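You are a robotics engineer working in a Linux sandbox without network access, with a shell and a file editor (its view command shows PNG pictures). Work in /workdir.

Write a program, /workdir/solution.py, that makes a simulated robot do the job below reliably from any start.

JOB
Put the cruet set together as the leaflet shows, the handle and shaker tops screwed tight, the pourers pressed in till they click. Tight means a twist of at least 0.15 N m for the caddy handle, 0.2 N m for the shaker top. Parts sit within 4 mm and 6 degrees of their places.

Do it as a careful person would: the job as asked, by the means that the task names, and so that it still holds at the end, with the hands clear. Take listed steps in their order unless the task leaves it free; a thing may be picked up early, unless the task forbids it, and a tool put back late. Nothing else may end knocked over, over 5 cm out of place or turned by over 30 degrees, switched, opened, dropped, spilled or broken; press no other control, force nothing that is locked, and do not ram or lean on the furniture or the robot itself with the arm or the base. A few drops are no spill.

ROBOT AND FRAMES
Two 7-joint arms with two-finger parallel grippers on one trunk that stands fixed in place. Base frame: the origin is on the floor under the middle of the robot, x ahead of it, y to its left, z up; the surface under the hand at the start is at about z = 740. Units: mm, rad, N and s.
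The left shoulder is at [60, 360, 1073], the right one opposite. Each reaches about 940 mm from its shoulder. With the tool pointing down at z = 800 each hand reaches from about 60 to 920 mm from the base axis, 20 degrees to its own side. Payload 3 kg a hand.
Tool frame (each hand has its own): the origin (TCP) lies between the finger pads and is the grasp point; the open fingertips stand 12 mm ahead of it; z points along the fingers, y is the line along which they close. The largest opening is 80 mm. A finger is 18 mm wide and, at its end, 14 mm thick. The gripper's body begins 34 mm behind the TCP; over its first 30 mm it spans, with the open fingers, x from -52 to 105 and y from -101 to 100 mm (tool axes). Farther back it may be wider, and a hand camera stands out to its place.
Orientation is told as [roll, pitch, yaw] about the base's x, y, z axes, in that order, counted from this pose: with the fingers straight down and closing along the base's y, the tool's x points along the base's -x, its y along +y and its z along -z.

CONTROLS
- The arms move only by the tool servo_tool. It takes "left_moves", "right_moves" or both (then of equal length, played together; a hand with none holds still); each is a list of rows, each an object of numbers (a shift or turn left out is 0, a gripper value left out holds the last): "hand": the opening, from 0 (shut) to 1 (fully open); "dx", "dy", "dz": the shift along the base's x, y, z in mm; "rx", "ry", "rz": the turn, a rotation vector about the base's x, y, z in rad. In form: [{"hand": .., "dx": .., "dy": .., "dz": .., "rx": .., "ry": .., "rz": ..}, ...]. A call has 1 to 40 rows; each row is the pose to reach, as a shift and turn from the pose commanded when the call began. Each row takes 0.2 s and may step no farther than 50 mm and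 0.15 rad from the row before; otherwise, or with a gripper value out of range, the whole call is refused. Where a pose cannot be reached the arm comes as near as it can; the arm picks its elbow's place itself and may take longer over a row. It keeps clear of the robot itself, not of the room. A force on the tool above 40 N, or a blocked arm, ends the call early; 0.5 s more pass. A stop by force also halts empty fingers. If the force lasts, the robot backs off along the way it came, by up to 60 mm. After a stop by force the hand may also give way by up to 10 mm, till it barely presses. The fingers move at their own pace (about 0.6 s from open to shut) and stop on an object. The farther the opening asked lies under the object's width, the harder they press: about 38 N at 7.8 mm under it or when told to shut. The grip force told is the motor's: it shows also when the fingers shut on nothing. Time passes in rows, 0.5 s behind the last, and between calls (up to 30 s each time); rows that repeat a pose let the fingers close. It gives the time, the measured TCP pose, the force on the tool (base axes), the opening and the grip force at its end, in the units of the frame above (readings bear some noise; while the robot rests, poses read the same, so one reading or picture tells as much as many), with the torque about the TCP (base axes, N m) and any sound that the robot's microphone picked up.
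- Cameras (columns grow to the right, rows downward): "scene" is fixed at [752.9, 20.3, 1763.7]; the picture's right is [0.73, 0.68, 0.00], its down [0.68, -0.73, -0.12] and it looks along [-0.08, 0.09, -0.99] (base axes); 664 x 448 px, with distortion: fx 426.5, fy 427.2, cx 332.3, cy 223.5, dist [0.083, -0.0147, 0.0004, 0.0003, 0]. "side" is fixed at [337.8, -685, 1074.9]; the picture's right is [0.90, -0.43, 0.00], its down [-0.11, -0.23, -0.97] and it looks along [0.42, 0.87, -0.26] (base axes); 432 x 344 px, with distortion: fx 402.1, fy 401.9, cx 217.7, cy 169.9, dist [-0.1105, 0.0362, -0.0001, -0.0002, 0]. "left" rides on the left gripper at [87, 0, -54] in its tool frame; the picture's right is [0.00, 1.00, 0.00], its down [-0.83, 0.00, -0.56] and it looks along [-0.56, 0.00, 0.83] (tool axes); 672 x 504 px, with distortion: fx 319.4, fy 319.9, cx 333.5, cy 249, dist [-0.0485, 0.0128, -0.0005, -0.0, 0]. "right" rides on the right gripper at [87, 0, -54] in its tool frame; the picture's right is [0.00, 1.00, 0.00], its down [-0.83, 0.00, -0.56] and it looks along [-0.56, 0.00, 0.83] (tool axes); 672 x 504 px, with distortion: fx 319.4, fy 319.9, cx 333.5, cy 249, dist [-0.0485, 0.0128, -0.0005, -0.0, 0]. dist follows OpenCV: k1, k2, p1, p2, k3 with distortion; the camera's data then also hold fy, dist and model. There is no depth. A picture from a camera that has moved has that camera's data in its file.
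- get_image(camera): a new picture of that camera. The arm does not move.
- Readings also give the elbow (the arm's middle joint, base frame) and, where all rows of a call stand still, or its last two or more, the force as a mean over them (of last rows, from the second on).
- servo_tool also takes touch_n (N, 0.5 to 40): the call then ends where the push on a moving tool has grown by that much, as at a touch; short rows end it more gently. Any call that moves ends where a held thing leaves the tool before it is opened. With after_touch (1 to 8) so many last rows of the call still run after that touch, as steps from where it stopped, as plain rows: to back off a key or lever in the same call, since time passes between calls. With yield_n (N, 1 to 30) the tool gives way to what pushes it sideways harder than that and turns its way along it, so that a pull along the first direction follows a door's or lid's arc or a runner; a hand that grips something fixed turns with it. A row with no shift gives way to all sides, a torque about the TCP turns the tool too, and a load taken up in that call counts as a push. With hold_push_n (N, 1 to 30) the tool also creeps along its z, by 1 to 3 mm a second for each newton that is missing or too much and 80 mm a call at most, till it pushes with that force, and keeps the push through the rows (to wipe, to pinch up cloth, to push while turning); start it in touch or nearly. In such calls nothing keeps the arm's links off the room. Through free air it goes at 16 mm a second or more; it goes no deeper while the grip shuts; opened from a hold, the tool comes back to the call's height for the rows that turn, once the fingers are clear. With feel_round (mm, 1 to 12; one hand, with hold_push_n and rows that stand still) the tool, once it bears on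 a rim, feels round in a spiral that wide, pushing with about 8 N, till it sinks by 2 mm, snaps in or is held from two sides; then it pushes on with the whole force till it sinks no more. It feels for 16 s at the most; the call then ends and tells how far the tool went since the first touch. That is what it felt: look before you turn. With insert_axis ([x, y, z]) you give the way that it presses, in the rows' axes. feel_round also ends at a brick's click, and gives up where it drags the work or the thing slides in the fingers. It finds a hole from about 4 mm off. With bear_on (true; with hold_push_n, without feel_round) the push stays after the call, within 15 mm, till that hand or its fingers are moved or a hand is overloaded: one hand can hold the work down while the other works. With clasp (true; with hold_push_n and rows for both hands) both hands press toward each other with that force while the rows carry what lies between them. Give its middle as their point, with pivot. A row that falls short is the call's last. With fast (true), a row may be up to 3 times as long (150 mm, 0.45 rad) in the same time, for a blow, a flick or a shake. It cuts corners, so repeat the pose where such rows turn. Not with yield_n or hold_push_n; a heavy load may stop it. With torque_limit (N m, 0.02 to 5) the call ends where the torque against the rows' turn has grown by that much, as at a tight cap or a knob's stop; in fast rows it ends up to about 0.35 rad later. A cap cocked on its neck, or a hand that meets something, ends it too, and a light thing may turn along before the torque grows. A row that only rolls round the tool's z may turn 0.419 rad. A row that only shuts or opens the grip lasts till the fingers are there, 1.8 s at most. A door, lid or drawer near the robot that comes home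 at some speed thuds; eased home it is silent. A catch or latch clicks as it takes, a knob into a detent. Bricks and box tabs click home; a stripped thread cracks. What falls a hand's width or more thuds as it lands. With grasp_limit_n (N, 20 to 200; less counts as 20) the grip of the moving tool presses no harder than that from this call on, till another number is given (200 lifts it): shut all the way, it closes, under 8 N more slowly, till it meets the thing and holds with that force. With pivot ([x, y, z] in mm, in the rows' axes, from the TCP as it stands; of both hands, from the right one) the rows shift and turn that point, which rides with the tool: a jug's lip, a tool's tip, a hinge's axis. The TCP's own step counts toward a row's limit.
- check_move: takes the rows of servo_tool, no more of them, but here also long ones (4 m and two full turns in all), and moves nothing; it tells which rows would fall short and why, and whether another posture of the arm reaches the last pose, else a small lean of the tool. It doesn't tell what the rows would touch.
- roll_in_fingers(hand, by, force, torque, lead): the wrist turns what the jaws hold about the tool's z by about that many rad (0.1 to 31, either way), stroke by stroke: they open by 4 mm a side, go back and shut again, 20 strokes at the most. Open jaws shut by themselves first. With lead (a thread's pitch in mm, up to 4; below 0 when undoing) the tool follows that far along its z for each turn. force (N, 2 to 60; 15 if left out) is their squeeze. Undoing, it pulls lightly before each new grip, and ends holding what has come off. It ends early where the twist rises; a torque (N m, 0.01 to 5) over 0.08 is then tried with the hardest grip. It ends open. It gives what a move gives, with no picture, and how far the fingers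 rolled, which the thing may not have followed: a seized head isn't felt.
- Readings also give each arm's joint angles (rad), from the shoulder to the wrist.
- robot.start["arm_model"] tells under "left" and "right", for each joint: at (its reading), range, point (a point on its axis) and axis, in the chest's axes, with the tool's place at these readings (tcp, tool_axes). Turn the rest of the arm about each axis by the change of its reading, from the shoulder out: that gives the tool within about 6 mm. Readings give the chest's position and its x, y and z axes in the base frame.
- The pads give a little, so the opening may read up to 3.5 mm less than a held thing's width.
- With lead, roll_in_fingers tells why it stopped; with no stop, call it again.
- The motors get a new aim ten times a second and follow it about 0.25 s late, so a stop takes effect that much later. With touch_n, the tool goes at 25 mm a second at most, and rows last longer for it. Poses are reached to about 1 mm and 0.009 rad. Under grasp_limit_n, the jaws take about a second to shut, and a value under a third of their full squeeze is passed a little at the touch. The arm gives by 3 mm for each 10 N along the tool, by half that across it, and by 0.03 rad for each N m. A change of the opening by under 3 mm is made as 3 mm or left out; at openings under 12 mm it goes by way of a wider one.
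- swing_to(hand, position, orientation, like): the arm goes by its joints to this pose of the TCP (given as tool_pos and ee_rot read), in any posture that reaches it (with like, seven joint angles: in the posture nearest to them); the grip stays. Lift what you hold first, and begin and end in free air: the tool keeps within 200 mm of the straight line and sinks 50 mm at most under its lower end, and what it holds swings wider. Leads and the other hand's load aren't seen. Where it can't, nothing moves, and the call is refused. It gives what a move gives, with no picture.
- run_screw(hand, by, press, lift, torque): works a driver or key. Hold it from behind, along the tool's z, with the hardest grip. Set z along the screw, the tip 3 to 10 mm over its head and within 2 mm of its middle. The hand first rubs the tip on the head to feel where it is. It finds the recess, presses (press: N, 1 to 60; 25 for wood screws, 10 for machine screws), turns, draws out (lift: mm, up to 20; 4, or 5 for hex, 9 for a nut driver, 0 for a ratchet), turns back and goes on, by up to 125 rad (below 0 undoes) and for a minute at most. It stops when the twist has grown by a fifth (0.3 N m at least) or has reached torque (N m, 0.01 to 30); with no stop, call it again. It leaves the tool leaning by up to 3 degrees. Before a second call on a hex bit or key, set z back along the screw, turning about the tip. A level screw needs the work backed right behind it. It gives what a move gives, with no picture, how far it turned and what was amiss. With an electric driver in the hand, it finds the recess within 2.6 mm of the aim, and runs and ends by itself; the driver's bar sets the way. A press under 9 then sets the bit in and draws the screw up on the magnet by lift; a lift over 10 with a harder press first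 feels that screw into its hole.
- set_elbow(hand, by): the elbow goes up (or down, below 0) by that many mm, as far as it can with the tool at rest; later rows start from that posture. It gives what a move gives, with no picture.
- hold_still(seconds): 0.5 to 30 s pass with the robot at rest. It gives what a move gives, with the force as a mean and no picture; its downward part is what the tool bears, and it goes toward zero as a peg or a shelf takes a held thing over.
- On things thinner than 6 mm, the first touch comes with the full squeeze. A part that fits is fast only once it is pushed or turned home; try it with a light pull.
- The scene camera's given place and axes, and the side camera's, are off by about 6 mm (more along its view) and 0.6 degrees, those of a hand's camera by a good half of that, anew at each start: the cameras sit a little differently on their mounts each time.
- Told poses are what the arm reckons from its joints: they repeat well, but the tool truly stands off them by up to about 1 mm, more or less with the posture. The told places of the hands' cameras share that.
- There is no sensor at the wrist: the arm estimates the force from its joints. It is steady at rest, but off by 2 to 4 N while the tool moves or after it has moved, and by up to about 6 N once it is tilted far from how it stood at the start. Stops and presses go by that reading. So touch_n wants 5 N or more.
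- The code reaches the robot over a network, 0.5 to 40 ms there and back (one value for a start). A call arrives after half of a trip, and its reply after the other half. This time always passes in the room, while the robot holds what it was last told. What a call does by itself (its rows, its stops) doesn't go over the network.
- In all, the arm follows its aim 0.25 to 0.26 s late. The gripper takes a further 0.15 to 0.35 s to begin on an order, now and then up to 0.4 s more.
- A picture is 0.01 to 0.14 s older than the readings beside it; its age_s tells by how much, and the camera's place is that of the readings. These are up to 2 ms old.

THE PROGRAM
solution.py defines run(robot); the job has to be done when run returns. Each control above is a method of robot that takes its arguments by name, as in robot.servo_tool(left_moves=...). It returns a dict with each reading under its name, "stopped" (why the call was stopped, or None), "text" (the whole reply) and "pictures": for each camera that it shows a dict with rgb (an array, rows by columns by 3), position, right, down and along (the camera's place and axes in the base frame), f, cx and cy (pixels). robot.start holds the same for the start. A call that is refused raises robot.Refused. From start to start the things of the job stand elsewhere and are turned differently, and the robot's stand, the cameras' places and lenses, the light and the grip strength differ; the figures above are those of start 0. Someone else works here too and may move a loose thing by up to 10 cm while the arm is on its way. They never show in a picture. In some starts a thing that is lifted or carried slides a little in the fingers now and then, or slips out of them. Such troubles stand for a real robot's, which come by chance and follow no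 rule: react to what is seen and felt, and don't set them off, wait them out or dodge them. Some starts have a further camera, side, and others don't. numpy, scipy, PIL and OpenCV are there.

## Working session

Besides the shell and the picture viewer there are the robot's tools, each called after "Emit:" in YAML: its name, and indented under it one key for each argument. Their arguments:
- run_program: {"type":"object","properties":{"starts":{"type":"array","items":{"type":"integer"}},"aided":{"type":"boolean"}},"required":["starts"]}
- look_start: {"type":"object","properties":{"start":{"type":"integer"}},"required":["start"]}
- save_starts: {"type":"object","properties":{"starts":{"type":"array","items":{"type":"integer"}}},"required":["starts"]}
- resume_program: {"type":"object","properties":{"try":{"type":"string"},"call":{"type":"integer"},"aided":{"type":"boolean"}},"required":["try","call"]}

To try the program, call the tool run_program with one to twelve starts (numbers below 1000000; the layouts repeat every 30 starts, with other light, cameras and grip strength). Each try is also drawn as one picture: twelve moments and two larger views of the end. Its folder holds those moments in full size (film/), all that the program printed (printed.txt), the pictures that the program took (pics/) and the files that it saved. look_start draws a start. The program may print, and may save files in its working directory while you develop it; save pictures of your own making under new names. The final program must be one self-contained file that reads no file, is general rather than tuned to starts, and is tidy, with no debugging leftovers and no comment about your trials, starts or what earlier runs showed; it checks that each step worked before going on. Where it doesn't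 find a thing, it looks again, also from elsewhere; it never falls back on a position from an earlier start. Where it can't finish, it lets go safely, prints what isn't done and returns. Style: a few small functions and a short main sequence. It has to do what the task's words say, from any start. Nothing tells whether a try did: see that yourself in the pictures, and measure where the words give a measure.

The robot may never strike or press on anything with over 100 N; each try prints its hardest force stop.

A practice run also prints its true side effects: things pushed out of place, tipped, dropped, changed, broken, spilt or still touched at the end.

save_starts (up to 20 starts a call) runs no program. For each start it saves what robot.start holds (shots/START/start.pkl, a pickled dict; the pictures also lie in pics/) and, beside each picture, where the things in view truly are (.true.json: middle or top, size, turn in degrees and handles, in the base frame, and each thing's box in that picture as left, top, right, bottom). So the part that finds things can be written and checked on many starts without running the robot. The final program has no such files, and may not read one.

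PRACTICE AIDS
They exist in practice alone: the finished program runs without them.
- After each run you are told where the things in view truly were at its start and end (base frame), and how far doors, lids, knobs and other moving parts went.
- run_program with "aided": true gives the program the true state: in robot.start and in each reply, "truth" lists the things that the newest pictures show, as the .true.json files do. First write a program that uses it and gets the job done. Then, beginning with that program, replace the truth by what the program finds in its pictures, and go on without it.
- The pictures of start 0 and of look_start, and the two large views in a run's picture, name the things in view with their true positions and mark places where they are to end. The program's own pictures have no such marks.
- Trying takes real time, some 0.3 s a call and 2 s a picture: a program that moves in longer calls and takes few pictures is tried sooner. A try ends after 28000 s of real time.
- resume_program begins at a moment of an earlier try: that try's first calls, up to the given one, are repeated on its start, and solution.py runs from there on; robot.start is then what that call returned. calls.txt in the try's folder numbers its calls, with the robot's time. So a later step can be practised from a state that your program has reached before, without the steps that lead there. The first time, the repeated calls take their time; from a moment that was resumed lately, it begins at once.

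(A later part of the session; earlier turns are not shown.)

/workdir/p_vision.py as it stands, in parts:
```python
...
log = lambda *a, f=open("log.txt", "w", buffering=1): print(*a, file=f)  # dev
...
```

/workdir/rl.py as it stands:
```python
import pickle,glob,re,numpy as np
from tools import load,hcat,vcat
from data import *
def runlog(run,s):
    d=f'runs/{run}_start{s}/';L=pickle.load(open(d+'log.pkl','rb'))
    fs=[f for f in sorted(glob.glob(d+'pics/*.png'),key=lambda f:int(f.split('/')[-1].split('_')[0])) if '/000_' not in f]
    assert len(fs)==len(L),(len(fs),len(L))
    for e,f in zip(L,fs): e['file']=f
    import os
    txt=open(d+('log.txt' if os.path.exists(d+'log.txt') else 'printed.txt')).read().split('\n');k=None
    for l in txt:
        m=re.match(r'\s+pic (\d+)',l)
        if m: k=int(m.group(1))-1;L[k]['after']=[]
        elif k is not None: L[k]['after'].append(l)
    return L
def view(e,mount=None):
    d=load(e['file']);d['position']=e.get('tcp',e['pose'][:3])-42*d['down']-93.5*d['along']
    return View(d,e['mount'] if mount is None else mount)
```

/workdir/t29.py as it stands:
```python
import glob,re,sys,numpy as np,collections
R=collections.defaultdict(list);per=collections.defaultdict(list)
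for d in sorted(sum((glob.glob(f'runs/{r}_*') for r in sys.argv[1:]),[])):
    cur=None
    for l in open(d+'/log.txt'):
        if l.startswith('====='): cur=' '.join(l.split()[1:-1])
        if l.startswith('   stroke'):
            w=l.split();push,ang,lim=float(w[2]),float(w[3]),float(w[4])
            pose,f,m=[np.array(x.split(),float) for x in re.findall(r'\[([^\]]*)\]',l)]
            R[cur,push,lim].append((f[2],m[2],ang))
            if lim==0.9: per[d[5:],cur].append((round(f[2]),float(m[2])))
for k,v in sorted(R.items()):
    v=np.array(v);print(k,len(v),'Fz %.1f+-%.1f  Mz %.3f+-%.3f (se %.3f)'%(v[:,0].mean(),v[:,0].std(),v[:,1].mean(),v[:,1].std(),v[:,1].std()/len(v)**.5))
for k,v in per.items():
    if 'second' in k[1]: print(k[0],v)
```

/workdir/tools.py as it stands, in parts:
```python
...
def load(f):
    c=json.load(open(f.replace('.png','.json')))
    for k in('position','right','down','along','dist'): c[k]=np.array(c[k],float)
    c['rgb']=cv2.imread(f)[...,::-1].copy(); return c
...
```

Emit:
run_program:
  starts: [300,313,303,307,326,124,131,226,141,425,430,444]
  aided: true

```text
start 300: the program ran to its end; ended at 1434 s after 898 calls; force stops 0; side effects: none; picture: runs/038_start300/film.png
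truly, at the start (base frame, mm): caddy base middle [659.0, 102.0, 774.0], turned 106.0 degrees; gallery plate middle [661.0, 377.0, 759.0], turned -83.0 degrees; oil bottle middle [778.0, -140.0, 806.0], turned 88.0 degrees; vinegar bottle middle [774.0, -240.0, 806.0], turned 88.0 degrees; shaker jar middle [703.0, -137.0, 790.0], turned 88.0 degrees; shaker jar middle [699.0, -237.0, 790.0], turned 88.0 degrees; caddy handle middle [780.0, 283.0, 804.0], turned 97.0 degrees; pourer middle [763.0, 434.0, 775.0], turned 97.0 degrees; pourer middle [771.0, 360.0, 775.0], turned 97.0 degrees; shaker top middle [632.0, -134.0, 754.0], turned 88.0 degrees; shaker top middle [628.0, -234.0, 754.0], turned 88.0 degrees; grey bottle tray middle [703.0, -187.0, 747.0], turned -92.0 degrees; grey caddy tray middle [688.0, 355.0, 750.0], turned -83.0 degrees; tea towel middle [840.0, -449.0, 763.0], its own corners [[973.0, -362.0, 762.0], [956.0, -446.0, 741.0], [743.0, -486.0, 741.0], [863.0, -422.0, 785.0]], 24% lying open; cruet leaflet middle [948.0, 173.0, 873.0], turned -90.0 degrees
truly, at the end (base frame, mm): caddy base middle [456.0, -1.0, 774.0], turned 136.0 degrees; gallery plate middle [456.0, -1.0, 794.0], turned -43.0 degrees; oil bottle middle [454.0, 54.0, 817.0], turned 146.0 degrees; vinegar bottle middle [456.0, -56.0, 817.0], turned 31.0 degrees; shaker jar middle [510.0, 1.0, 801.0], turned -3.0 degrees; shaker jar middle [400.0, -3.0, 801.0], turned 166.0 degrees; caddy handle middle [456.0, -1.0, 857.0], turned 104.0 degrees; pourer middle [456.0, -56.0, 892.0], turned 52.0 degrees; pourer middle [454.0, 54.0, 892.0], turned 87.0 degrees; shaker top middle [510.0, 1.0, 844.0], turned 176.0 degrees; shaker top middle [400.0, -3.0, 844.0], turned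 -9.0 degrees; grey caddy tray middle [688.0, 355.0, 750.0], turned -83.0 degrees
The cruet set is assembled.

start 313: the program ran to its end; ended at 1463 s after 911 calls; force stops 0; side effects: none; picture: runs/038_start313/film.png
truly, at the start (base frame, mm): caddy base middle [575.0, 9.0, 774.0], turned 33.0 degrees; gallery plate middle [600.0, 293.0, 759.0], turned -83.0 degrees; oil bottle middle [726.0, -181.0, 806.0], turned 90.0 degrees; vinegar bottle middle [725.0, -281.0, 806.0], turned 90.0 degrees; shaker jar middle [651.0, -181.0, 790.0], turned 90.0 degrees; shaker jar middle [650.0, -281.0, 790.0], turned 90.0 degrees; caddy handle middle [718.0, 199.0, 804.0], turned 97.0 degrees; pourer middle [702.0, 350.0, 775.0], turned 97.0 degrees; pourer middle [710.0, 275.0, 775.0], turned 97.0 degrees; shaker top middle [580.0, -180.0, 754.0], turned 90.0 degrees; shaker top middle [579.0, -280.0, 754.0], turned 90.0 degrees; grey bottle tray middle [653.0, -231.0, 747.0], turned -90.0 degrees; grey caddy tray middle [627.0, 271.0, 750.0], turned -83.0 degrees; tea towel middle [790.0, -499.0, 763.0], its own corners [[923.0, -412.0, 762.0], [906.0, -496.0, 741.0], [693.0, -536.0, 741.0], [814.0, -472.0, 785.0]], 24% lying open
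truly, at the end (base frame, mm): caddy base middle [401.0, -2.0, 774.0], turned 49.0 degrees; gallery plate middle [401.0, -2.0, 794.0], turned -41.0 degrees; oil bottle middle [397.0, 52.0, 817.0], turned 147.0 degrees; vinegar bottle middle [404.0, -56.0, 817.0], turned 31.0 degrees; shaker jar middle [455.0, 3.0, 801.0], turned -4.0 degrees; shaker jar middle [345.0, -5.0, 801.0], turned -173.0 degrees; caddy handle middle [401.0, -2.0, 857.0], turned 104.0 degrees; pourer middle [404.0, -56.0, 892.0], turned 66.0 degrees; pourer middle [397.0, 52.0, 892.0], turned 87.0 degrees; shaker top middle [455.0, 3.0, 844.0], turned 176.0 degrees; shaker top middle [345.0, -5.0, 844.0], turned 44.0 degrees; grey caddy tray middle [627.0, 271.0, 750.0], turned -83.0 degrees; grey bottle tray middle [653.0, -231.0, 747.0], turned -90.0 degrees
Trouble: the top of the second jar is not where it was
The cruet set is assembled.

start 303: the program ran to its end; ended at 1408 s after 890 calls; force stops 0; side effects: none; picture: runs/038_start303/film.png
truly, at the start (base frame, mm): caddy base middle [556.0, -14.0, 774.0], turned 53.0 degrees; gallery plate middle [600.0, 257.0, 759.0], turned -94.0 degrees; oil bottle middle [717.0, -224.0, 806.0], turned 89.0 degrees; vinegar bottle middle [715.0, -324.0, 806.0], turned 89.0 degrees; shaker jar middle [642.0, -222.0, 790.0], turned 89.0 degrees; shaker jar middle [640.0, -322.0, 790.0], turned 89.0 degrees; caddy handle middle [700.0, 143.0, 804.0], turned 86.0 degrees; pourer middle [711.0, 295.0, 775.0], turned 86.0 degrees; pourer middle [706.0, 220.0, 775.0], turned 86.0 degrees; shaker top middle [571.0, -220.0, 754.0], turned 89.0 degrees; shaker top middle [569.0, -320.0, 754.0], turned 89.0 degrees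; grey bottle tray middle [643.0, -272.0, 747.0], turned -91.0 degrees; grey caddy tray middle [623.0, 231.0, 750.0], turned -94.0 degrees; tea towel middle [790.0, -549.0, 763.0], its own corners [[923.0, -462.0, 762.0], [906.0, -546.0, 741.0], [693.0, -586.0, 741.0], [814.0, -522.0, 785.0]], 24% lying open; cruet leaflet middle [891.0, -18.0, 873.0], turned -87.0 degrees
truly, at the end (base frame, mm): caddy base middle [393.0, -1.0, 774.0], turned 42.0 degrees; gallery plate middle [393.0, -2.0, 794.0], turned -47.0 degrees; oil bottle middle [395.0, 53.0, 817.0], turned 146.0 degrees; vinegar bottle middle [391.0, -57.0, 817.0], turned 26.0 degrees; shaker jar middle [448.0, -3.0, 801.0], turned 10.0 degrees; shaker jar middle [337.0, 0.0, 801.0], turned -170.0 degrees; caddy handle middle [393.0, -1.0, 857.0], turned 98.0 degrees; pourer middle [391.0, -57.0, 892.0], turned 117.0 degrees; pourer middle [395.0, 53.0, 892.0], turned 95.0 degrees; shaker top middle [448.0, -3.0, 844.0], turned -166.0 degrees; shaker top middle [337.0, 0.0, 844.0], turned 15.0 degrees; grey bottle tray middle [643.0, -272.0, 747.0], turned -91.0 degrees; grey caddy tray middle [623.0, 231.0, 750.0], turned -94.0 degrees
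The cruet set is assembled.

start 307: the program ran to its end; ended at 1540 s after 953 calls; force stops 0; side effects: none; picture: runs/038_start307/film.png
truly, at the start (base frame, mm): caddy base middle [693.0, 115.0, 774.0], turned 3.0 degrees; gallery plate middle [701.0, 394.0, 759.0], turned -84.0 degrees; oil bottle middle [814.0, -52.0, 806.0], turned 95.0 degrees; vinegar bottle middle [823.0, -152.0, 806.0], turned 95.0 degrees; shaker jar middle [739.0, -59.0, 790.0], turned 95.0 degrees; shaker jar middle [749.0, -159.0, 790.0], turned 95.0 degrees; caddy handle middle [818.0, 298.0, 804.0], turned 96.0 degrees; pourer middle [804.0, 450.0, 775.0], turned 96.0 degrees; pourer middle [812.0, 375.0, 775.0], turned 96.0 degrees; shaker top middle [669.0, -66.0, 754.0], turned 95.0 degrees; shaker top middle [678.0, -166.0, 754.0], turned 95.0 degrees; grey bottle tray middle [746.0, -109.0, 747.0], turned -85.0 degrees
truly, at the end (base frame, mm): caddy base middle [496.0, 1.0, 774.0], turned 41.0 degrees; gallery plate middle [495.0, 1.0, 794.0], turned -49.0 degrees; oil bottle middle [499.0, 56.0, 817.0], turned 51.0 degrees; vinegar bottle middle [490.0, -54.0, 817.0], turned 144.0 degrees; shaker jar middle [550.0, -2.0, 801.0], turned 13.0 degrees; shaker jar middle [440.0, 6.0, 801.0], turned -164.0 degrees; caddy handle middle [496.0, 1.0, 857.0], turned 100.0 degrees; pourer middle [490.0, -54.0, 892.0], turned 132.0 degrees; pourer middle [499.0, 56.0, 892.0], turned 154.0 degrees; shaker top middle [550.0, -2.0, 844.0], turned -168.0 degrees; shaker top middle [440.0, 6.0, 844.0], turned 13.0 degrees
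Trouble: the gallery plate slipped in the fingers
Trouble: the vinegar bottle slipped in the fingers
The cruet set is assembled.

start 326: the program ran to its end; ended at 1545 s after 950 calls; force stops 0; side effects: none; picture: runs/038_start326/film.png
truly, at the start (base frame, mm): caddy base middle [623.0, 73.0, 774.0], turned -83.0 degrees; gallery plate middle [612.0, 357.0, 759.0], turned -90.0 degrees; oil bottle middle [716.0, -132.0, 806.0], turned 88.0 degrees; vinegar bottle middle [713.0, -232.0, 806.0], turned 88.0 degrees; shaker jar middle [641.0, -129.0, 790.0], turned 88.0 degrees; shaker jar middle [638.0, -229.0, 790.0], turned 88.0 degrees; caddy handle middle [719.0, 249.0, 804.0], turned 90.0 degrees; pourer middle [720.0, 401.0, 775.0], turned 90.0 degrees; pourer middle [720.0, 326.0, 775.0], turned 90.0 degrees; shaker top middle [570.0, -127.0, 754.0], turned 88.0 degrees; shaker top middle [567.0, -227.0, 754.0], turned 88.0 degrees; grey bottle tray middle [642.0, -179.0, 747.0], turned -92.0 degrees; grey caddy tray middle [637.0, 332.0, 750.0], turned -90.0 degrees
truly, at the end (base frame, mm): caddy base middle [392.0, -1.0, 774.0], turned -125.0 degrees; gallery plate middle [392.0, -2.0, 794.0], turned -35.0 degrees; oil bottle middle [382.0, 53.0, 817.0], turned 157.0 degrees; vinegar bottle middle [401.0, -57.0, 817.0], turned 42.0 degrees; shaker jar middle [446.0, 9.0, 801.0], turned 1.0 degrees; shaker jar middle [336.0, -11.0, 801.0], turned -173.0 degrees; caddy handle middle [392.0, -1.0, 857.0], turned 94.0 degrees; pourer middle [401.0, -57.0, 892.0], turned 15.0 degrees; pourer middle [382.0, 53.0, 892.0], turned 33.0 degrees; shaker top middle [446.0, 9.0, 844.0], turned -178.0 degrees; shaker top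 middle [336.0, -11.0, 844.0], turned 2.0 degrees; grey caddy tray middle [637.0, 332.0, 750.0], turned -90.0 degrees
Trouble: the pourer of the vinegar bottle slipped in the fingers
The cruet set is assembled.

start 124: the program ran to its end; ended at 1426 s after 899 calls; force stops 1, the hardest at 40 N; side effects: none; picture: runs/038_start124/film.png
truly, at the start (base frame, mm): caddy base middle [643.0, 60.0, 774.0], turned -40.0 degrees; gallery plate middle [647.0, 362.0, 759.0], turned -75.0 degrees; oil bottle middle [750.0, -142.0, 806.0], turned 90.0 degrees; vinegar bottle middle [751.0, -242.0, 806.0], turned 90.0 degrees; shaker jar middle [675.0, -142.0, 790.0], turned 90.0 degrees; shaker jar middle [676.0, -242.0, 790.0], turned 90.0 degrees; caddy handle middle [777.0, 286.0, 804.0], turned 105.0 degrees; pourer middle [740.0, 433.0, 775.0], turned 105.0 degrees; pourer middle [759.0, 361.0, 775.0], turned 105.0 degrees; shaker top middle [604.0, -143.0, 754.0], turned 90.0 degrees; shaker top middle [605.0, -243.0, 754.0], turned 90.0 degrees; grey bottle tray middle [678.0, -192.0, 747.0], turned -90.0 degrees; grey caddy tray middle [677.0, 344.0, 750.0], turned -75.0 degrees
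truly, at the end (base frame, mm): caddy base middle [427.0, 2.0, 774.0], turned -39.0 degrees; gallery plate middle [427.0, 2.0, 794.0], turned -38.0 degrees; oil bottle middle [420.0, 58.0, 817.0], turned 160.0 degrees; vinegar bottle middle [433.0, -53.0, 817.0], turned 45.0 degrees; shaker jar middle [481.0, 10.0, 801.0], turned 1.0 degrees; shaker jar middle [371.0, -3.0, 801.0], turned 178.0 degrees; caddy handle middle [427.0, 2.0, 857.0], turned 119.0 degrees; pourer middle [433.0, -53.0, 892.0], turned 68.0 degrees; pourer middle [420.0, 58.0, 892.0], turned 85.0 degrees; shaker top middle [481.0, 10.0, 844.0], turned -178.0 degrees; shaker top middle [371.0, -3.0, 844.0], turned 3.0 degrees; grey caddy tray middle [677.0, 344.0, 750.0], turned -75.0 degrees
The cruet set is assembled.

start 131: the program ran to its end; ended at 1463 s after 914 calls; force stops 0; side effects: none; picture: runs/038_start131/film.png
truly, at the start (base frame, mm): caddy base middle [718.0, 99.0, 774.0], turned 171.0 degrees; gallery plate middle [746.0, 433.0, 759.0], turned -86.0 degrees; oil bottle middle [852.0, -74.0, 806.0], turned 98.0 degrees; vinegar bottle middle [867.0, -172.0, 806.0], turned 98.0 degrees; shaker jar middle [778.0, -84.0, 790.0], turned 98.0 degrees; shaker jar middle [792.0, -183.0, 790.0], turned 98.0 degrees; caddy handle middle [860.0, 333.0, 804.0], turned 94.0 degrees; pourer middle [851.0, 484.0, 775.0], turned 94.0 degrees; pourer middle [856.0, 410.0, 775.0], turned 94.0 degrees; shaker top middle [708.0, -95.0, 754.0], turned 98.0 degrees; shaker top middle [722.0, -194.0, 754.0], turned 98.0 degrees; grey bottle tray middle [787.0, -134.0, 747.0], turned -82.0 degrees; grey caddy tray middle [773.0, 409.0, 750.0], turned -86.0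 degrees
truly, at the end (base frame, mm): caddy base middle [533.0, 3.0, 774.0], turned 139.0 degrees; gallery plate middle [533.0, 3.0, 794.0], turned -41.0 degrees; oil bottle middle [530.0, 58.0, 817.0], turned 63.0 degrees; vinegar bottle middle [537.0, -53.0, 817.0], turned 145.0 degrees; shaker jar middle [588.0, 7.0, 801.0], turned 24.0 degrees; shaker jar middle [478.0, 0.0, 801.0], turned -141.0 degrees; caddy handle middle [533.0, 3.0, 857.0], turned 119.0 degrees; pourer middle [537.0, -53.0, 892.0], turned 143.0 degrees; pourer middle [530.0, 58.0, 892.0], turned 38.0 degrees; shaker top middle [588.0, 7.0, 844.0], turned -159.0 degrees; shaker top middle [478.0, 0.0, 844.0], turned 44.0 degrees
The cruet set is assembled.

start 226: the program ran to its end; ended at 1484 s after 929 calls; force stops 0; side effects: none; picture: runs/038_start226/film.png
truly, at the start (base frame, mm): caddy base middle [664.0, 19.0, 774.0], turned -165.0 degrees; gallery plate middle [703.0, 298.0, 759.0], turned -81.0 degrees; oil bottle middle [819.0, -158.0, 806.0], turned 93.0 degrees; vinegar bottle middle [824.0, -257.0, 806.0], turned 93.0 degrees; shaker jar middle [744.0, -162.0, 790.0], turned 93.0 degrees; shaker jar middle [750.0, -262.0, 790.0], turned 93.0 degrees; caddy handle middle [826.0, 210.0, 804.0], turned 99.0 degrees; pourer middle [802.0, 360.0, 775.0], turned 99.0 degrees; pourer middle [815.0, 286.0, 775.0], turned 99.0 degrees; shaker top middle [673.0, -166.0, 754.0], turned 93.0 degrees; shaker top middle [679.0, -266.0, 754.0], turned 93.0 degrees; grey caddy tray middle [732.0, 277.0, 750.0], turned -81.0 degrees; grey bottle tray middle [749.0, -212.0, 747.0], turned -87.0 degrees
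truly, at the end (base frame, mm): caddy base middle [502.0, 2.0, 774.0], turned -153.0 degrees; gallery plate middle [502.0, 1.0, 794.0], turned -67.0 degrees; oil bottle middle [521.0, 53.0, 817.0], turned 139.0 degrees; vinegar bottle middle [481.0, -50.0, 817.0], turned -36.0 degrees; shaker jar middle [553.0, -18.0, 801.0], turned -34.0 degrees; shaker jar middle [450.0, 23.0, 801.0], turned 158.0 degrees; caddy handle middle [502.0, 2.0, 857.0], turned 110.0 degrees; pourer middle [481.0, -50.0, 892.0], turned 126.0 degrees; pourer middle [521.0, 53.0, 892.0], turned 146.0 degrees; shaker top middle [553.0, -19.0, 844.0], turned 147.0 degrees; shaker top middle [450.0, 23.0, 844.0], turned -26.0 degrees
Trouble: the base is not where it was
The cruet set is assembled.

start 141: the program ran to its end; ended at 1470 s after 925 calls; force stops 0; side effects: none; picture: runs/038_start141/film.png
truly, at the start (base frame, mm): caddy base middle [756.0, 79.0, 774.0], turned -78.0 degrees; gallery plate middle [698.0, 354.0, 759.0], turned -86.0 degrees; oil bottle middle [801.0, -111.0, 806.0], turned 91.0 degrees; vinegar bottle middle [804.0, -211.0, 806.0], turned 91.0 degrees; shaker jar middle [726.0, -113.0, 790.0], turned 91.0 degrees; shaker jar middle [729.0, -213.0, 790.0], turned 91.0 degrees; caddy handle middle [812.0, 254.0, 804.0], turned 94.0 degrees; pourer middle [803.0, 406.0, 775.0], turned 94.0 degrees; pourer middle [808.0, 331.0, 775.0], turned 94.0 degrees; shaker top middle [655.0, -115.0, 754.0], turned 91.0 degrees; shaker top middle [658.0, -215.0, 754.0], turned 91.0 degrees; grey bottle tray middle [729.0, -163.0, 747.0], turned -89.0 degrees; grey caddy tray middle [725.0, 331.0, 750.0], turned -86.0 degrees
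truly, at the end (base frame, mm): caddy base middle [485.0, -1.0, 774.0], turned -57.0 degrees; gallery plate middle [485.0, 0.0, 794.0], turned -57.0 degrees; oil bottle middle [497.0, 54.0, 817.0], turned 138.0 degrees; vinegar bottle middle [474.0, -55.0, 817.0], turned -44.0 degrees; shaker jar middle [539.0, -11.0, 801.0], turned -21.0 degrees; shaker jar middle [431.0, 13.0, 801.0], turned 158.0 degrees; caddy handle middle [485.0, -1.0, 857.0], turned 108.0 degrees; pourer middle [474.0, -55.0, 892.0], turned 135.0 degrees; pourer middle [497.0, 54.0, 892.0], turned 155.0 degrees; shaker top middle [539.0, -11.0, 844.0], turned 160.0 degrees; shaker top middle [431.0, 13.0, 844.0], turned -21.0 degrees
Trouble: the base is not where it was
The cruet set is assembled.

start 425: the program ran to its end; ended at 1491 s after 954 calls; force stops 0; side effects: none; picture: runs/038_start425/film.png
truly, at the start (base frame, mm): caddy base middle [632.0, 88.0, 774.0], turned -178.0 degrees; gallery plate middle [606.0, 370.0, 759.0], turned -85.0 degrees; oil bottle middle [719.0, -106.0, 806.0], turned 91.0 degrees; vinegar bottle middle [721.0, -206.0, 806.0], turned 91.0 degrees; shaker jar middle [644.0, -107.0, 790.0], turned 91.0 degrees; shaker jar middle [646.0, -207.0, 790.0], turned 91.0 degrees; caddy handle middle [722.0, 272.0, 804.0], turned 95.0 degrees; pourer middle [710.0, 424.0, 775.0], turned 95.0 degrees; pourer middle [716.0, 349.0, 775.0], turned 95.0 degrees; shaker top middle [573.0, -108.0, 754.0], turned 91.0 degrees; shaker top middle [575.0, -208.0, 754.0], turned 91.0 degrees; grey caddy tray middle [633.0, 347.0, 750.0], turned -85.0 degrees; grey bottle tray middle [647.0, -157.0, 747.0], turned -89.0 degrees; tea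 towel middle [790.0, -449.0, 763.0], its own corners [[923.0, -362.0, 762.0], [906.0, -446.0, 741.0], [693.0, -486.0, 741.0], [813.0, -422.0, 785.0]], 24% lying open
truly, at the end (base frame, mm): caddy base middle [401.0, 1.0, 774.0], turned 118.0 degrees; gallery plate middle [401.0, 1.0, 794.0], turned -62.0 degrees; oil bottle middle [417.0, 54.0, 817.0], turned 126.0 degrees; vinegar bottle middle [384.0, -52.0, 817.0], turned -35.0 degrees; shaker jar middle [454.0, -14.0, 801.0], turned -4.0 degrees; shaker jar middle [347.0, 17.0, 801.0], turned 100.0 degrees; caddy handle middle [401.0, 1.0, 857.0], turned 98.0 degrees; pourer middle [384.0, -52.0, 892.0], turned 120.0 degrees; pourer middle [417.0, 54.0, 892.0], turned 143.0 degrees; shaker top middle [454.0, -14.0, 844.0], turned 180.0 degrees; shaker top middle [347.0, 17.0, 844.0], turned -71.0 degrees; grey caddy tray middle [633.0, 347.0, 750.0], turned -85.0 degrees
Trouble: the handle slipped in the fingers
The cruet set is assembled.

start 430: the program ran to its end; ended at 1534 s after 958 calls; force stops 0; side effects: none; picture: runs/038_start430/film.png
truly, at the start (base frame, mm): caddy base middle [645.0, 55.0, 774.0], turned -82.0 degrees; gallery plate middle [644.0, 362.0, 759.0], turned -81.0 degrees; oil bottle middle [753.0, -135.0, 806.0], turned 97.0 degrees; vinegar bottle middle [765.0, -235.0, 806.0], turned 97.0 degrees; shaker jar middle [679.0, -144.0, 790.0], turned 97.0 degrees; shaker jar middle [691.0, -244.0, 790.0], turned 97.0 degrees; caddy handle middle [767.0, 273.0, 804.0], turned 99.0 degrees; pourer middle [744.0, 423.0, 775.0], turned 99.0 degrees; pourer middle [756.0, 349.0, 775.0], turned 99.0 degrees; shaker top middle [608.0, -153.0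, 754.0], turned 97.0 degrees; shaker top middle [620.0, -252.0, 754.0], turned 97.0 degrees; grey bottle tray middle [687.0, -194.0, 747.0], turned -83.0 degrees; tea towel middle [840.0, -449.0, 763.0], its own corners [[973.0, -362.0, 762.0], [956.0, -446.0, 741.0], [743.0, -486.0, 741.0], [863.0, -422.0, 785.0]], 24% lying open; grey caddy tray middle [673.0, 341.0, 750.0], turned -81.0 degrees
truly, at the end (base frame, mm): caddy base middle [445.0, -3.0, 774.0], turned -59.0 degrees; gallery plate middle [445.0, -3.0, 794.0], turned -58.0 degrees; oil bottle middle [456.0, 51.0, 817.0], turned 143.0 degrees; vinegar bottle middle [431.0, -56.0, 817.0], turned -28.0 degrees; shaker jar middle [498.0, -14.0, 801.0], turned -1.0 degrees; shaker jar middle [390.0, 11.0, 801.0], turned 158.0 degrees; caddy handle middle [445.0, -3.0, 857.0], turned 109.0 degrees; pourer middle [431.0, -56.0, 892.0], turned 123.0 degrees; pourer middle [456.0, 51.0, 892.0], turned 157.0 degrees; shaker top middle [498.0, -14.0, 844.0], turned -177.0 degrees; shaker top middle [390.0, 11.0, 844.0], turned -21.0 degrees; grey caddy tray middle [673.0, 341.0, 750.0], turned -81.0 degrees
Trouble: the base is not to be seen
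Trouble: the base is not to be seen
The cruet set is assembled.

start 444: the program ran to its end; ended at 1491 s after 930 calls; force stops 0; side effects: none; picture: runs/038_start444/film.png
truly, at the start (base frame, mm): caddy base middle [673.0, -59.0, 774.0], turned 103.0 degrees; gallery plate middle [710.0, 190.0, 759.0], turned -90.0 degrees; oil bottle middle [821.0, -279.0, 806.0], turned 82.0 degrees; vinegar bottle middle [808.0, -378.0, 806.0], turned 82.0 degrees; shaker jar middle [747.0, -269.0, 790.0], turned 82.0 degrees; shaker jar middle [733.0, -368.0, 790.0], turned 82.0 degrees; caddy handle middle [817.0, 83.0, 804.0], turned 90.0 degrees; pourer middle [818.0, 235.0, 775.0], turned 90.0 degrees; pourer middle [818.0, 160.0, 775.0], turned 90.0 degrees; shaker top middle [677.0, -259.0, 754.0], turned 82.0 degrees; shaker top middle [663.0, -358.0, 754.0], turned 82.0 degrees; grey caddy tray middle [735.0, 165.0, 750.0], turned -90.0 degrees; grey bottle tray middle [742.0, -319.0, 747.0], turned -98.0 degrees; cruet leaflet middle [1004.0, -132.0, 873.0], turned -93.0 degrees
truly, at the end (base frame, mm): caddy base middle [493.0, 2.0, 774.0], turned 135.0 degrees; gallery plate middle [494.0, 2.0, 794.0], turned -46.0 degrees; oil bottle middle [494.0, 57.0, 817.0], turned 140.0 degrees; vinegar bottle middle [492.0, -53.0, 817.0], turned 25.0 degrees; shaker jar middle [549.0, 2.0, 801.0], turned -29.0 degrees; shaker jar middle [438.0, 3.0, 801.0], turned 148.0 degrees; caddy handle middle [493.0, 2.0, 857.0], turned 101.0 degrees; pourer middle [492.0, -53.0, 892.0], turned 44.0 degrees; pourer middle [494.0, 57.0, 892.0], turned 6.0 degrees; shaker top middle [549.0, 2.0, 844.0], turned 149.0 degrees; shaker top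 middle [438.0, 3.0, 844.0], turned -32.0 degrees
Trouble: the gallery plate slipped in the fingers
The cruet set is assembled.
```

```bash
cd /workdir && cp old/final_v7.py solution.py && ls -d runs/038* | head -3 && python3 t12.py 038 300 313 303 307 326 124 131 226 141 425 430 444 | grep "top of" | sed -E 's/^([0-9]+ top of the [a-z]+)[^:]*: (0\(0\)( [0-9]+\([-0-9]+\))*) .* (\[9N [0-9]+\][0-9]+\([-0-9]+\) \[26N)/\1 \2 ... \4/'; python3 t29.py 038 | head -9
```

```text
runs/038_start124
runs/038_start131
runs/038_start141
300 top of the first 0(0) ... [9N 49]527(9) [26N 24]540(9) [26N 2]540(-1) [26N 28]540(20) [26N 28]540(24) [26N 28]540(25) [26N 29]540(24)
300 top of the second 0(0) 179(56) ... [9N 47]696(12) [26N 15]710(0) [26N 15]714(8) [26N 28]714(19) [26N 29]714(22) [26N 28]714(25) [26N 28]714(26)
313 top of the first 0(0) ... [9N 48]528(10) [26N 14]539(2) [26N 9]540(4) [26N 28]541(27) [26N 28]541(22) [26N 28]541(23) [26N 29]540(26)
313 top of the second : 0(0)
313 top of the second 0(0) 145(54) ... [9N 47]665(14) [26N 13]670(3) [26N 7]681(-4) [26N 28]680(22) [26N 29]683(22) [26N 28]684(22) [26N 28]684(20)
303 top of the first 0(0) ... [9N 48]531(11) [26N 13]540(3) [26N 15]540(4) [26N 28]540(12) [26N 28]540(22) [26N 28]540(18) [26N 28]540(23)
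303 top of the second 0(0) 181(76) ... [9N 48]702(12) [26N 11]713(0) [26N 5]713(-3) [26N 28]718(14) [26N 29]718(19) [26N 28]719(22) [26N 28]719(22)
307 top of the first 0(0) ... [9N 38]526(3) [26N 11]537(-2) [26N 6]541(1) [26N 29]541(29) [26N 28]541(23) [26N 28]541(15) [26N 28]541(27)
307 top of the second 0(0) 183(67) ... [9N 62]707(18) [26N 5]716(-4) [26N 3]720(-1) [26N 28]724(22) [26N 28]723(27) [26N 28]723(24) [26N 28]723(13)
326 top of the first 0(0) ... [9N 47]524(5) [26N 21]540(3) [26N 2]540(0) [26N 28]540(23) [26N 29]540(17) [26N 28]540(29) [26N 28]540(27)
326 top of the second 0(0) 186(52) ... [9N 48]703(10) [26N 18]716(0) [26N 5]724(-3) [26N 28]725(23) [26N 29]725(18) [26N 28]725(24) [26N 28]725(27)
124 top of the first 0(0) ... [9N 6]530(1) [26N 19]540(7) [26N 9]539(4) [26N 29]540(21) [26N 28]539(29) [26N 28]539(29) [26N 28]539(27)
124 top of the second 0(0) 180(52) ... [9N 48]700(8) [26N 10]711(-1) [26N 13]715(2) [26N 29]715(19) [26N 29]715(20) [26N 29]716(28) [26N 28]716(31)
131 top of the first 0(0) ... [9N 47]527(12) [26N 6]538(-4) [26N 9]540(6) [26N 28]541(21) [26N 28]541(23) [26N 23]541(13) [26N 28]540(28)
131 top of the second 0(0) 176(69) ... [9N 48]699(12) [26N 3]700(-2) [26N 10]700(1) [26N 29]706(16) [26N 28]713(12) [26N 28]713(20) [26N 28]713(19)
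226 top of the first 0(0) ... [9N 48]528(6) [26N 19]540(8) [26N 23]540(13) [26N 29]540(23) [26N 28]539(25) [26N 28]539(18) [26N 28]539(27)
226 top of the second 0(0) 185(40) ... [9N 48]707(14) [26N 13]715(6) [26N 10]715(2) [26N 29]715(20) [26N 28]724(19) [26N 29]725(29) [26N 29]725(27)
141 top of the first 0(0) ... [9N 49]529(8) [26N 15]540(5) [26N 18]540(6) [26N 28]540(16) [26N 28]540(24) [26N 28]540(29) [26N 28]540(28)
141 top of the second 0(0) 181(48) ... [9N 48]698(7) [26N 26]720(4) [26N 8]720(4) [26N 28]721(23) [26N 29]721(15) [26N 28]721(26) [26N 28]720(27)
425 top of the first 0(0) ... [9N 47]525(9) [26N 15]537(3) [26N 9]537(-2) [26N 28]537(18) [26N 29]537(23) [26N 29]537(22) [26N 28]537(18)
425 top of the second 0(0) 175(71) ... [9N 48]692(12) [26N 29]701(9) [26N 21]708(10) [26N 29]711(18) [26N 25]712(19) [26N 28]715(24) [26N 28]714(27) [26N 29]714(24) [26N 28]715(19)
430 top of the first 0(0) ... [9N 48]521(12) [26N 20]532(5) [26N 9]536(-3) [26N 28]535(18) [26N 29]535(17) [26N 28]536(25) [26N 28]536(24)
430 top of the second 0(0) 184(64) 183(0) ... [9N 49]700(8) [26N 26]716(5) [26N 10]717(5) [26N 28]718(21) [26N 28]719(22) [26N 28]723(23) [26N 28]723(25)
444 top of the first 0(0) ... [9N 48]524(10) [26N 28]539(6) [26N 3]540(1) [26N 5]540(4) [26N 28]540(24) [26N 28]540(29) [26N 28]540(26) [26N 29]540(24)
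444 top of the second 0(0) 178(39) ... [9N 48]699(10) [26N 29]717(6) [26N 2]717(1) [26N 4]718(2) [26N 29]718(26) [26N 29]718(29) [26N 28]718(28) [26N 28]718(23)
('handle', 9.0, 0.35) 175 Fz 7.4+-3.4  Mz 0.042+-0.111 (se 0.008)
('handle', 12.0, 0.3) 24 Fz -0.0+-1.1  Mz 0.074+-0.116 (se 0.024)
('handle', 12.0, 0.9) 25 Fz 11.4+-2.7  Mz 0.410+-0.179 (se 0.036)
('top of the first jar', 9.0, 0.35) 109 Fz 8.3+-1.8  Mz 0.015+-0.119 (se 0.011)
('top of the first jar', 26.0, 0.3) 25 Fz 2.6+-4.8  Mz 0.009+-0.106 (se 0.021)
('top of the first jar', 26.0, 0.9) 48 Fz 23.9+-3.9  Mz 0.212+-0.140 (se 0.020)
('top of the second jar', 9.0, 0.35) 108 Fz 8.4+-1.6  Mz 0.018+-0.102 (se 0.010)
('top of the second jar', 26.0, 0.3) 27 Fz 4.6+-7.0  Mz 0.015+-0.111 (se 0.021)
('top of the second jar', 26.0, 0.9) 48 Fz 24.2+-2.8  Mz 0.170+-0.112 (se 0.016)
```

```bash
cd /workdir; echo "--- 430"; sed -n '1,/=====/p' runs/038_start430/log.txt | grep -v "   pic" | cut -c1-190; echo "--- 124"; grep -n -B3 "stop .*\(above\|40 N\|too\|overload\)" runs/038_start124/log.txt | cut -c1-220 | head; grep "   stop" runs/038_start124/log.txt | grep -v "as much as was asked\|torque grew\|heard" | cut -c1-260; echo "--- 226"; python3 - <<'E'
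import pickle,glob
for d in ['runs/038_start226']:
    L=pickle.load(open(d+'/log.pkl','rb'));last=None
    for i,e in enumerate(L):
        b=[x for x in e['truth'] if x['name']=='caddy base'];p=[x for x in e['truth'] if x['name']=='gallery plate' and abs(x['centre'][2]-794)<3]
        if b and p:
            r=(p[0]['yaw']-b[0]['yaw']+45)%90-45
            if last is None or abs(r-last)>=2: print(i,round(e['time']),r,p[0]['centre'],b[0]['centre'],p[0]['tilt']);last=r
import collections;c=collections.Counter()
for d in glob.glob('runs/02[89]_*')+glob.glob('runs/03[0128]_*'):
    L=pickle.load(open(d+'/log.pkl','rb'));m=0
    for e in L:
        b=[x for x in e['truth'] if x['name']=='caddy base'];p=[x for x in e['truth'] if x['name']=='gallery plate' and abs(x['centre'][2]-794)<1]
        if b and p and e['load']!='gallery plate': m=max(m,abs((p[0]['yaw']-b[0]['yaw']+45)%90-45))
    c[m]+=1
print('largest plate-base angle per run',sorted(c.items()))
E
grep -n "=====" runs/038_start226/log.txt | head -12
```

```text
--- 430
   search [(0.5, 648.0, 63.0, 740.0), (0.45, 934.0, 29.0, 740.0), (0.4, 643.0, 293.0, 740.0), (0.36, 665.0, 304.0, 740.0)]
   search [(0.44, 948.0, 7.0, 740.0), (0.44, 638.0, 303.0, 740.0), (0.44, 639.0, 303.0, 740.0), (0.4, 648.0, 308.0, 740.0)]
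   search [(0.41, 640.0, 297.0, 740.0), (0.4, 641.0, 297.0, 740.0), (0.39, 932.0, 3.0, 740.0), (0.36, 649.0, 300.0, 740.0)]
TROUBLE the base is not to be seen
   search [(0.86, 646.0, 58.0, 740.0), (0.57, 647.0, 62.0, 740.0), (0.43, 935.0, 29.0, 740.0), (0.4, 643.0, 293.0, 740.0)]
 calibrate right [645.96  55.25 740.  ] [0.87 0.89 0.88] [-1.57  1.39  7.68 -0.1   0.01 -0.23]
   search [(0.85, 646.0, 54.0, 740.0), (0.85, 646.0, 54.0, 740.0), (0.85, 646.0, 54.0, 740.0), (0.85, 646.0, 54.0, 740.0)]
 calibrate left [645.5   55.11 740.  ] [0.86 0.84 0.87] [ 0.3  -1.   -3.59 -0.01 -0.08  0.01]
   search [(0.9, 645.0, 362.0, 755.0), (0.9, 645.0, 362.0, 755.0), (0.9, 645.0, 362.0, 755.0), (0.73, 645.0, 362.0, 755.0)]
 sighted gallery plate 300 0.9 [645.35 362.42 755.24] [ 0.01 -0.01  1.  ]
   search [(0.55, 767.0, 273.0, 745.0), (0.55, 768.0, 273.0, 745.0), (0.55, 768.0, 273.0, 745.0), (0.22, 573.0, 399.0, 745.0)]
 sighted handle 300 0.55 [767.46 273.48 745.  ] [0. 0. 1.]
     T gallery plate err [1.38 0.38 0.24] true [644.0, 362.0, 759.0] yaw -81.0 tilt 0
     T handle err [0.46 0.48 0.  ] true [767.0, 273.0, 804.0] yaw 99.0 tilt 0
   search [(0.88, 645.0, 363.0, 755.0), (0.0, 645.0, 362.0, 755.0)]
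 sighted gallery plate 6 0.88 [645.23 362.85 754.71] [ 0.01 -0.01  1.  ]
   search [(0.6, 767.0, 274.0, 745.0), (0.0, 767.0, 273.0, 745.0)]
 sighted handle 6 0.6 [767.25 273.63 745.  ] [0. 0. 1.]
   search [(0.42, 756.0, 350.0, 747.0), (0.39, 745.0, 424.0, 747.0), (0.18, 590.0, 393.0, 747.0), (0.16, 666.0, 403.0, 747.0)]
 sighted pourer of the oil bottle 130 0.42 [756.36 350.05 747.  ] [0. 0. 1.]
   search [(0.39, 745.0, 424.0, 747.0), (0.18, 590.0, 393.0, 747.0), (0.16, 666.0, 403.0, 747.0), (0.15, 682.0, 337.0, 747.0)]
 sighted pourer of the vinegar bottle 130 0.39 [744.84 424.18 747.  ] [0. 0. 1.]
     T pourer of the oil bottle err [0.36 1.05 0.  ] true [756.0, 349.0, 775.0] yaw 99.0 tilt 0
     T pourer of the vinegar bottle err [0.84 1.18 0.  ] true [744.0, 423.0, 775.0] yaw 99.0 tilt 0
   search [(0.84, 621.0, -251.0, 745.0), (0.84, 610.0, -152.0, 745.0), (0.7, 609.0, -148.0, 745.0), (0.68, 625.0, -250.0, 745.0)]
 sighted top of the first jar 300 0.84 [ 620.56 -251.35  745.  ] [0. 0. 1.]
   search [(0.84, 610.0, -152.0, 745.0), (0.7, 609.0, -148.0, 745.0), (0.4, 704.0, 4.0, 745.0), (0.39, 765.0, -395.0, 745.0)]
 sighted top of the second jar 300 0.84 [ 609.54 -152.01  745.  ] [0. 0. 1.]
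   search [(0.63, 755.0, -136.0, 745.0), (0.2, 687.0, -141.0, 745.0), (0.18, 698.0, -185.0, 745.0), (0.14, 768.0, -123.0, 745.0)]
 sighted oil bottle 300 0.63 [ 754.52 -136.4   745.  ] [0. 0. 1.]
   search [(0.65, 766.0, -236.0, 745.0), (0.64, 766.0, -236.0, 745.0), (0.2, 864.0, -27.0, 745.0), (0.17, 604.0, 0.0, 745.0)]
 sighted vinegar bottle 300 0.65 [ 765.81 -235.53  745.  ] [0. 0. 1.]
     T top of the first jar err [0.56 0.65 0.  ] true [620.0, -252.0, 754.0] yaw 97.0 tilt 0
     T top of the second jar err [1.54 0.99 0.  ] true [608.0, -153.0, 754.0] yaw 97.0 tilt 0
     T oil bottle err [ 1.52 -1.4   0.  ] true [753.0, -135.0, 806.0] yaw 97.0 tilt 0
     T vinegar bottle err [ 0.81 -0.53  0.  ] true [765.0, -235.0, 806.0] yaw 97.0 tilt 0
   search [(0.84, 620.0, -251.0, 745.0), (0.0, 621.0, -251.0, 745.0)]
 sighted top of the first jar 6 0.84 [ 620.36 -250.7   745.  ] [0. 0. 1.]
   search [(0.83, 609.0, -151.0, 745.0), (0.0, 610.0, -152.0, 745.0)]
 sighted top of the second jar 6 0.83 [ 609.18 -151.31  745.  ] [0. 0. 1.]
   search [(0.65, 754.0, -135.0, 745.0), (0.0, 755.0, -136.0, 745.0)]
 sighted oil bottle 6 0.65 [ 754.16 -135.42  745.  ] [0. 0. 1.]
   search [(0.61, 765.0, -234.0, 745.0), (0.0, 766.0, -236.0, 745.0)]
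 sighted vinegar bottle 6 0.61 [ 764.93 -234.15  745.  ] [0. 0. 1.]
   search [(0.57, 680.0, -144.0, 745.0), (0.55, 692.0, -243.0, 745.0), (0.38, 596.0, -226.0, 745.0), (0.32, 595.0, -189.0, 745.0)]
 sighted first jar 130 0.57 [ 679.61 -143.76  745.  ] [0. 0. 1.]
   search [(0.55, 692.0, -243.0, 745.0), (0.38, 596.0, -226.0, 745.0), (0.32, 595.0, -189.0, 745.0), (0.31, 700.0, -178.0, 745.0)]
 sighted second jar 130 0.55 [ 692.35 -242.91  745.  ] [0. 0. 1.]
     T first jar err [0.61 0.24 0.  ] true [679.0, -144.0, 790.0] yaw 97.0 tilt 0
     T second jar err [1.35 1.09 0.  ] true [691.0, -244.0, 790.0] yaw 97.0 tilt 0
   search [(0.82, 646.0, 55.0, 740.0), (0.82, 646.0, 55.0, 740.0), (0.82, 646.0, 55.0, 740.0), (0.82, 646.0, 55.0, 740.0)]
 sighted base 130 0.82 [645.63  55.18 740.  ] [0. 0. 1.]
     T base err [0.63 0.18 0.  ] true [645.0, 55.0, 774.0] yaw -82.0 tilt 0
   measure base 0.86 [645.46  55.93 740.  ] [-0.17  0.76  0.  ] [ 0.    0.   -0.12]
     T base err [0.46 0.93 0.  ] true [645.0, 55.0, 774.0] yaw -82.0 tilt 0
   measure base 0.83 [645.51  55.85 740.  ] [ 0.05 -0.08  0.  ] [0.   0.   0.11]
     T base err [0.51 0.85 0.  ] true [645.0, 55.0, 774.0] yaw -82.0 tilt 0
   measure base 0.66 [645.55  55.81 740.  ] [ 0.04 -0.04  0.  ] [0.   0.   0.07]
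     T base err [0.55 0.81 0.  ] true [645.0, 55.0, 774.0] yaw -82.0 tilt 0
 grasp base 90.5 [645.5  55.7 785.7  -0.   -0.   -0. ] 23.5 24.4
 carry base 90.5 [814 814 814 814 814 814 814 814 814 814 814 814] [429.14  -0.03   0.    -0.    -0.     0.71]
   measure base 0.65 [428.73   0.87 768.31] [-0.46  0.38 -0.04] [0.33 0.2  0.26]
     T base err [0.74 0.48 0.31] true [428.0, 0.0, 802.0] yaw -40.0 tilt 0
   slid [-0.46  0.38 -0.29]
   stop 115.1 [429.6   -0.2  785.7   -0.01   0.     0.71] [ 1.7 -0.3 -0.4] stopped in row 5 (left hand): the force on the tool changed by as much as was asked; the commanded pose now lies on
 set_down base 115.1 True [ 0.13 -0.15 -0.3 ]
   search [(0.91, 430.0, -0.0, 740.0), (0.91, 430.0, -0.0, 740.0), (0.91, 430.0, -0.0, 740.0), (0.68, 429.0, 1.0, 740.0)]
 calibrate left [428.92  -0.39 740.  ] [0.91 0.88 0.87 0.88] [-0.33 -0.82 -4.41 -0.11 -0.02 -0.06]
   search [(0.46, 430.0, -4.0, 740.0), (0.24, 394.0, 31.0, 740.0), (0.22, 464.0, -30.0, 740.0), (0.22, 465.0, -30.0, 740.0)]
   search [(0.23, 446.0, 21.0, 740.0), (0.22, 446.0, 21.0, 740.0), (0.21, 449.0, 23.0, 740.0), (0.18, 449.0, 25.0, 740.0)]
   search [(0.26, 430.0, -7.0, 740.0), (0.24, 439.0, -7.0, 740.0), (0.24, 439.0, -7.0, 740.0), (0.24, 463.0, 38.0, 740.0)]
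TROUBLE the base is not to be seen
   search [(0.39, 435.0, -3.0, 740.0), (0.37, 418.0, 10.0, 740.0), (0.36, 436.0, -5.0, 740.0), (0.35, 429.0, 10.0, 740.0)]
 sighted base 130 0.39 [435.13  -3.02 740.  ] [0. 0. 1.]
   search [(0.89, 429.0, 0.0, 740.0), (0.34, 434.0, 5.0, 740.0), (0.3, 445.0, 19.0, 740.0), (0.3, 438.0, 10.0, 740.0)]
 sighted base 130 0.89 [428.85   0.06 740.  ] [0. 0. 1.]
     T base err [-0.15  1.06  0.  ] true [429.0, -1.0, 774.0] yaw -40.0 tilt 0
   search [(0.93, 429.0, 1.0, 740.0), (0.22, 464.0, -29.0, 740.0), (0.22, 465.0, -30.0, 740.0), (0.21, 393.0, 32.0, 740.0)]
 calibrate right [429.4   -0.52 740.  ] [0.92 0.91 0.91 0.91] [-2.99  1.72  6.89 -0.22  0.02 -0.31]
   search [(0.91, 429.0, -1.0, 740.0), (0.91, 429.0, -1.0, 740.0), (0.91, 429.0, -1.0, 740.0), (0.47, 428.0, 1.0, 740.0)]
 calibrate left [428.87  -0.6  740.  ] [0.91 0.88 0.88 0.89] [-0.89 -0.68 -4.64 -0.12 -0.15 -0.08]
===== gallery plate 210.5
--- 124
78-   measure base 0.67 [424.32  -1.27 769.2 ] [ 0.09 -1.96  0.1 ] [0.01 0.32 0.05]
79-     T base err [ 0.44 -1.35  0.2 ] true [424.0, 0.0, 803.0] yaw -41.0 tilt 0
80-   slid [ 0.09 -1.96  0.6 ]
81:   stop 98.3 [424.2    1.8  785.7   -0.    -0.01  -0.02] [-0.2 -1.1 -0.6] stopped in row 4 (left hand): the force on the tool changed by as much as was asked; the commanded pose now lies on the row's line, as far alon
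--
123-   measure gallery plate 0.55 [425.07   1.12 815.21] [ 0.13 -0.31 -0.01] [ 0.   -0.01  0.41]
124-     T gallery plate err [1.06 0.12 1.21] true [424.0, 1.0, 818.0] yaw -40.0 tilt 0
125-   slid [ 0.13 -0.31 -0.01]
126:   stop 209.6 [424.3    2.2  794.7    0.    -0.     0.08] [ 0.3 -0.6  2.9] stopped in row 8 (left hand): the force on the tool changed by as much as was asked; the commanded pose now lies on the row's line, as far al
--
   stop 481.3 [423.     2.2  906.5    0.01   0.01   0.62] [-2.   1.9  2.6] stopped in row 1 (left hand): the force on the tool passed its limit at 40 N (the readings are from after the stop); the commanded pose is now the measured one []
--- 226
40 241 0.0 [491.0, -1.0, 794.0] [491.0, 0.0, 774.0] 0
134 1078 -3.0 [501.0, 1.0, 794.0] [501.0, 2.0, 774.0] 0
largest plate-base angle per run [(0, 4), (1.0, 48), (4.0, 1)]
107:===== gallery plate 150.7
147:===== handle 244.7
263:===== first jar 173.1
305:===== second jar 603.5
345:===== top of the first jar 694.2
443:===== top of the second jar 891.0
540:===== oil bottle 1108.5
580:===== vinegar bottle 1186.2
618:===== pourer of the oil bottle 541.0
660:===== pourer of the vinegar bottle 1359.3
```

```bash
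cd /workdir && python3 - <<'E'
import glob,re,numpy as np
rows=[]
for d in sorted(glob.glob('runs/02[89]_*')+glob.glob('runs/03[0128]_*')):
    for l in open(d+'/log.txt'):
        if l.startswith(' calibrate'):
            a=[np.array(x.split(),float) for x in re.findall(r'\[([^\]]*)\]',l)]
            rows.append((a[1].min(),d[5:],l.split()[1],a[1]))
rows.sort(key=lambda r:r[0])
print(len(rows));[print(r) for r in rows[:16]]
E
```

```text
220
(np.float64(-0.03), '028_start211', 'left', array([ 0.86,  0.  , -0.03, -0.  ]))
(np.float64(-0.02), '029_start303', 'right', array([ 0.89, -0.02,  0.13,  0.03]))
(np.float64(0.04), '030_start11', 'left', array([0.86, 0.04, 0.08, 0.1 ]))
(np.float64(0.67), '029_start303', 'right', array([0.67, 0.92, 0.92, 0.89]))
(np.float64(0.71), '030_start11', 'left', array([0.71, 0.89, 0.89, 0.92]))
(np.float64(0.74), '028_start211', 'left', array([0.74, 0.89, 0.88, 0.89]))
(np.float64(0.79), '028_start219', 'left', array([0.83, 0.79, 0.8 ]))
(np.float64(0.8), '030_start3', 'right', array([0.84, 0.8 , 0.83]))
(np.float64(0.81), '028_start226', 'right', array([0.81, 0.84, 0.82]))
(np.float64(0.81), '028_start227', 'right', array([0.82, 0.85, 0.81]))
(np.float64(0.81), '032_start28', 'right', array([0.85, 0.82, 0.81]))
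(np.float64(0.81), '032_start3', 'right', array([0.82, 0.81, 0.83]))
(np.float64(0.81), '038_start226', 'right', array([0.81, 0.85, 0.82]))
(np.float64(0.82), '028_start131', 'left', array([0.86, 0.82, 0.83]))
(np.float64(0.82), '028_start222', 'left', array([0.82, 0.82, 0.84]))
(np.float64(0.82), '029_start304', 'right', array([0.82, 0.84, 0.83]))
```

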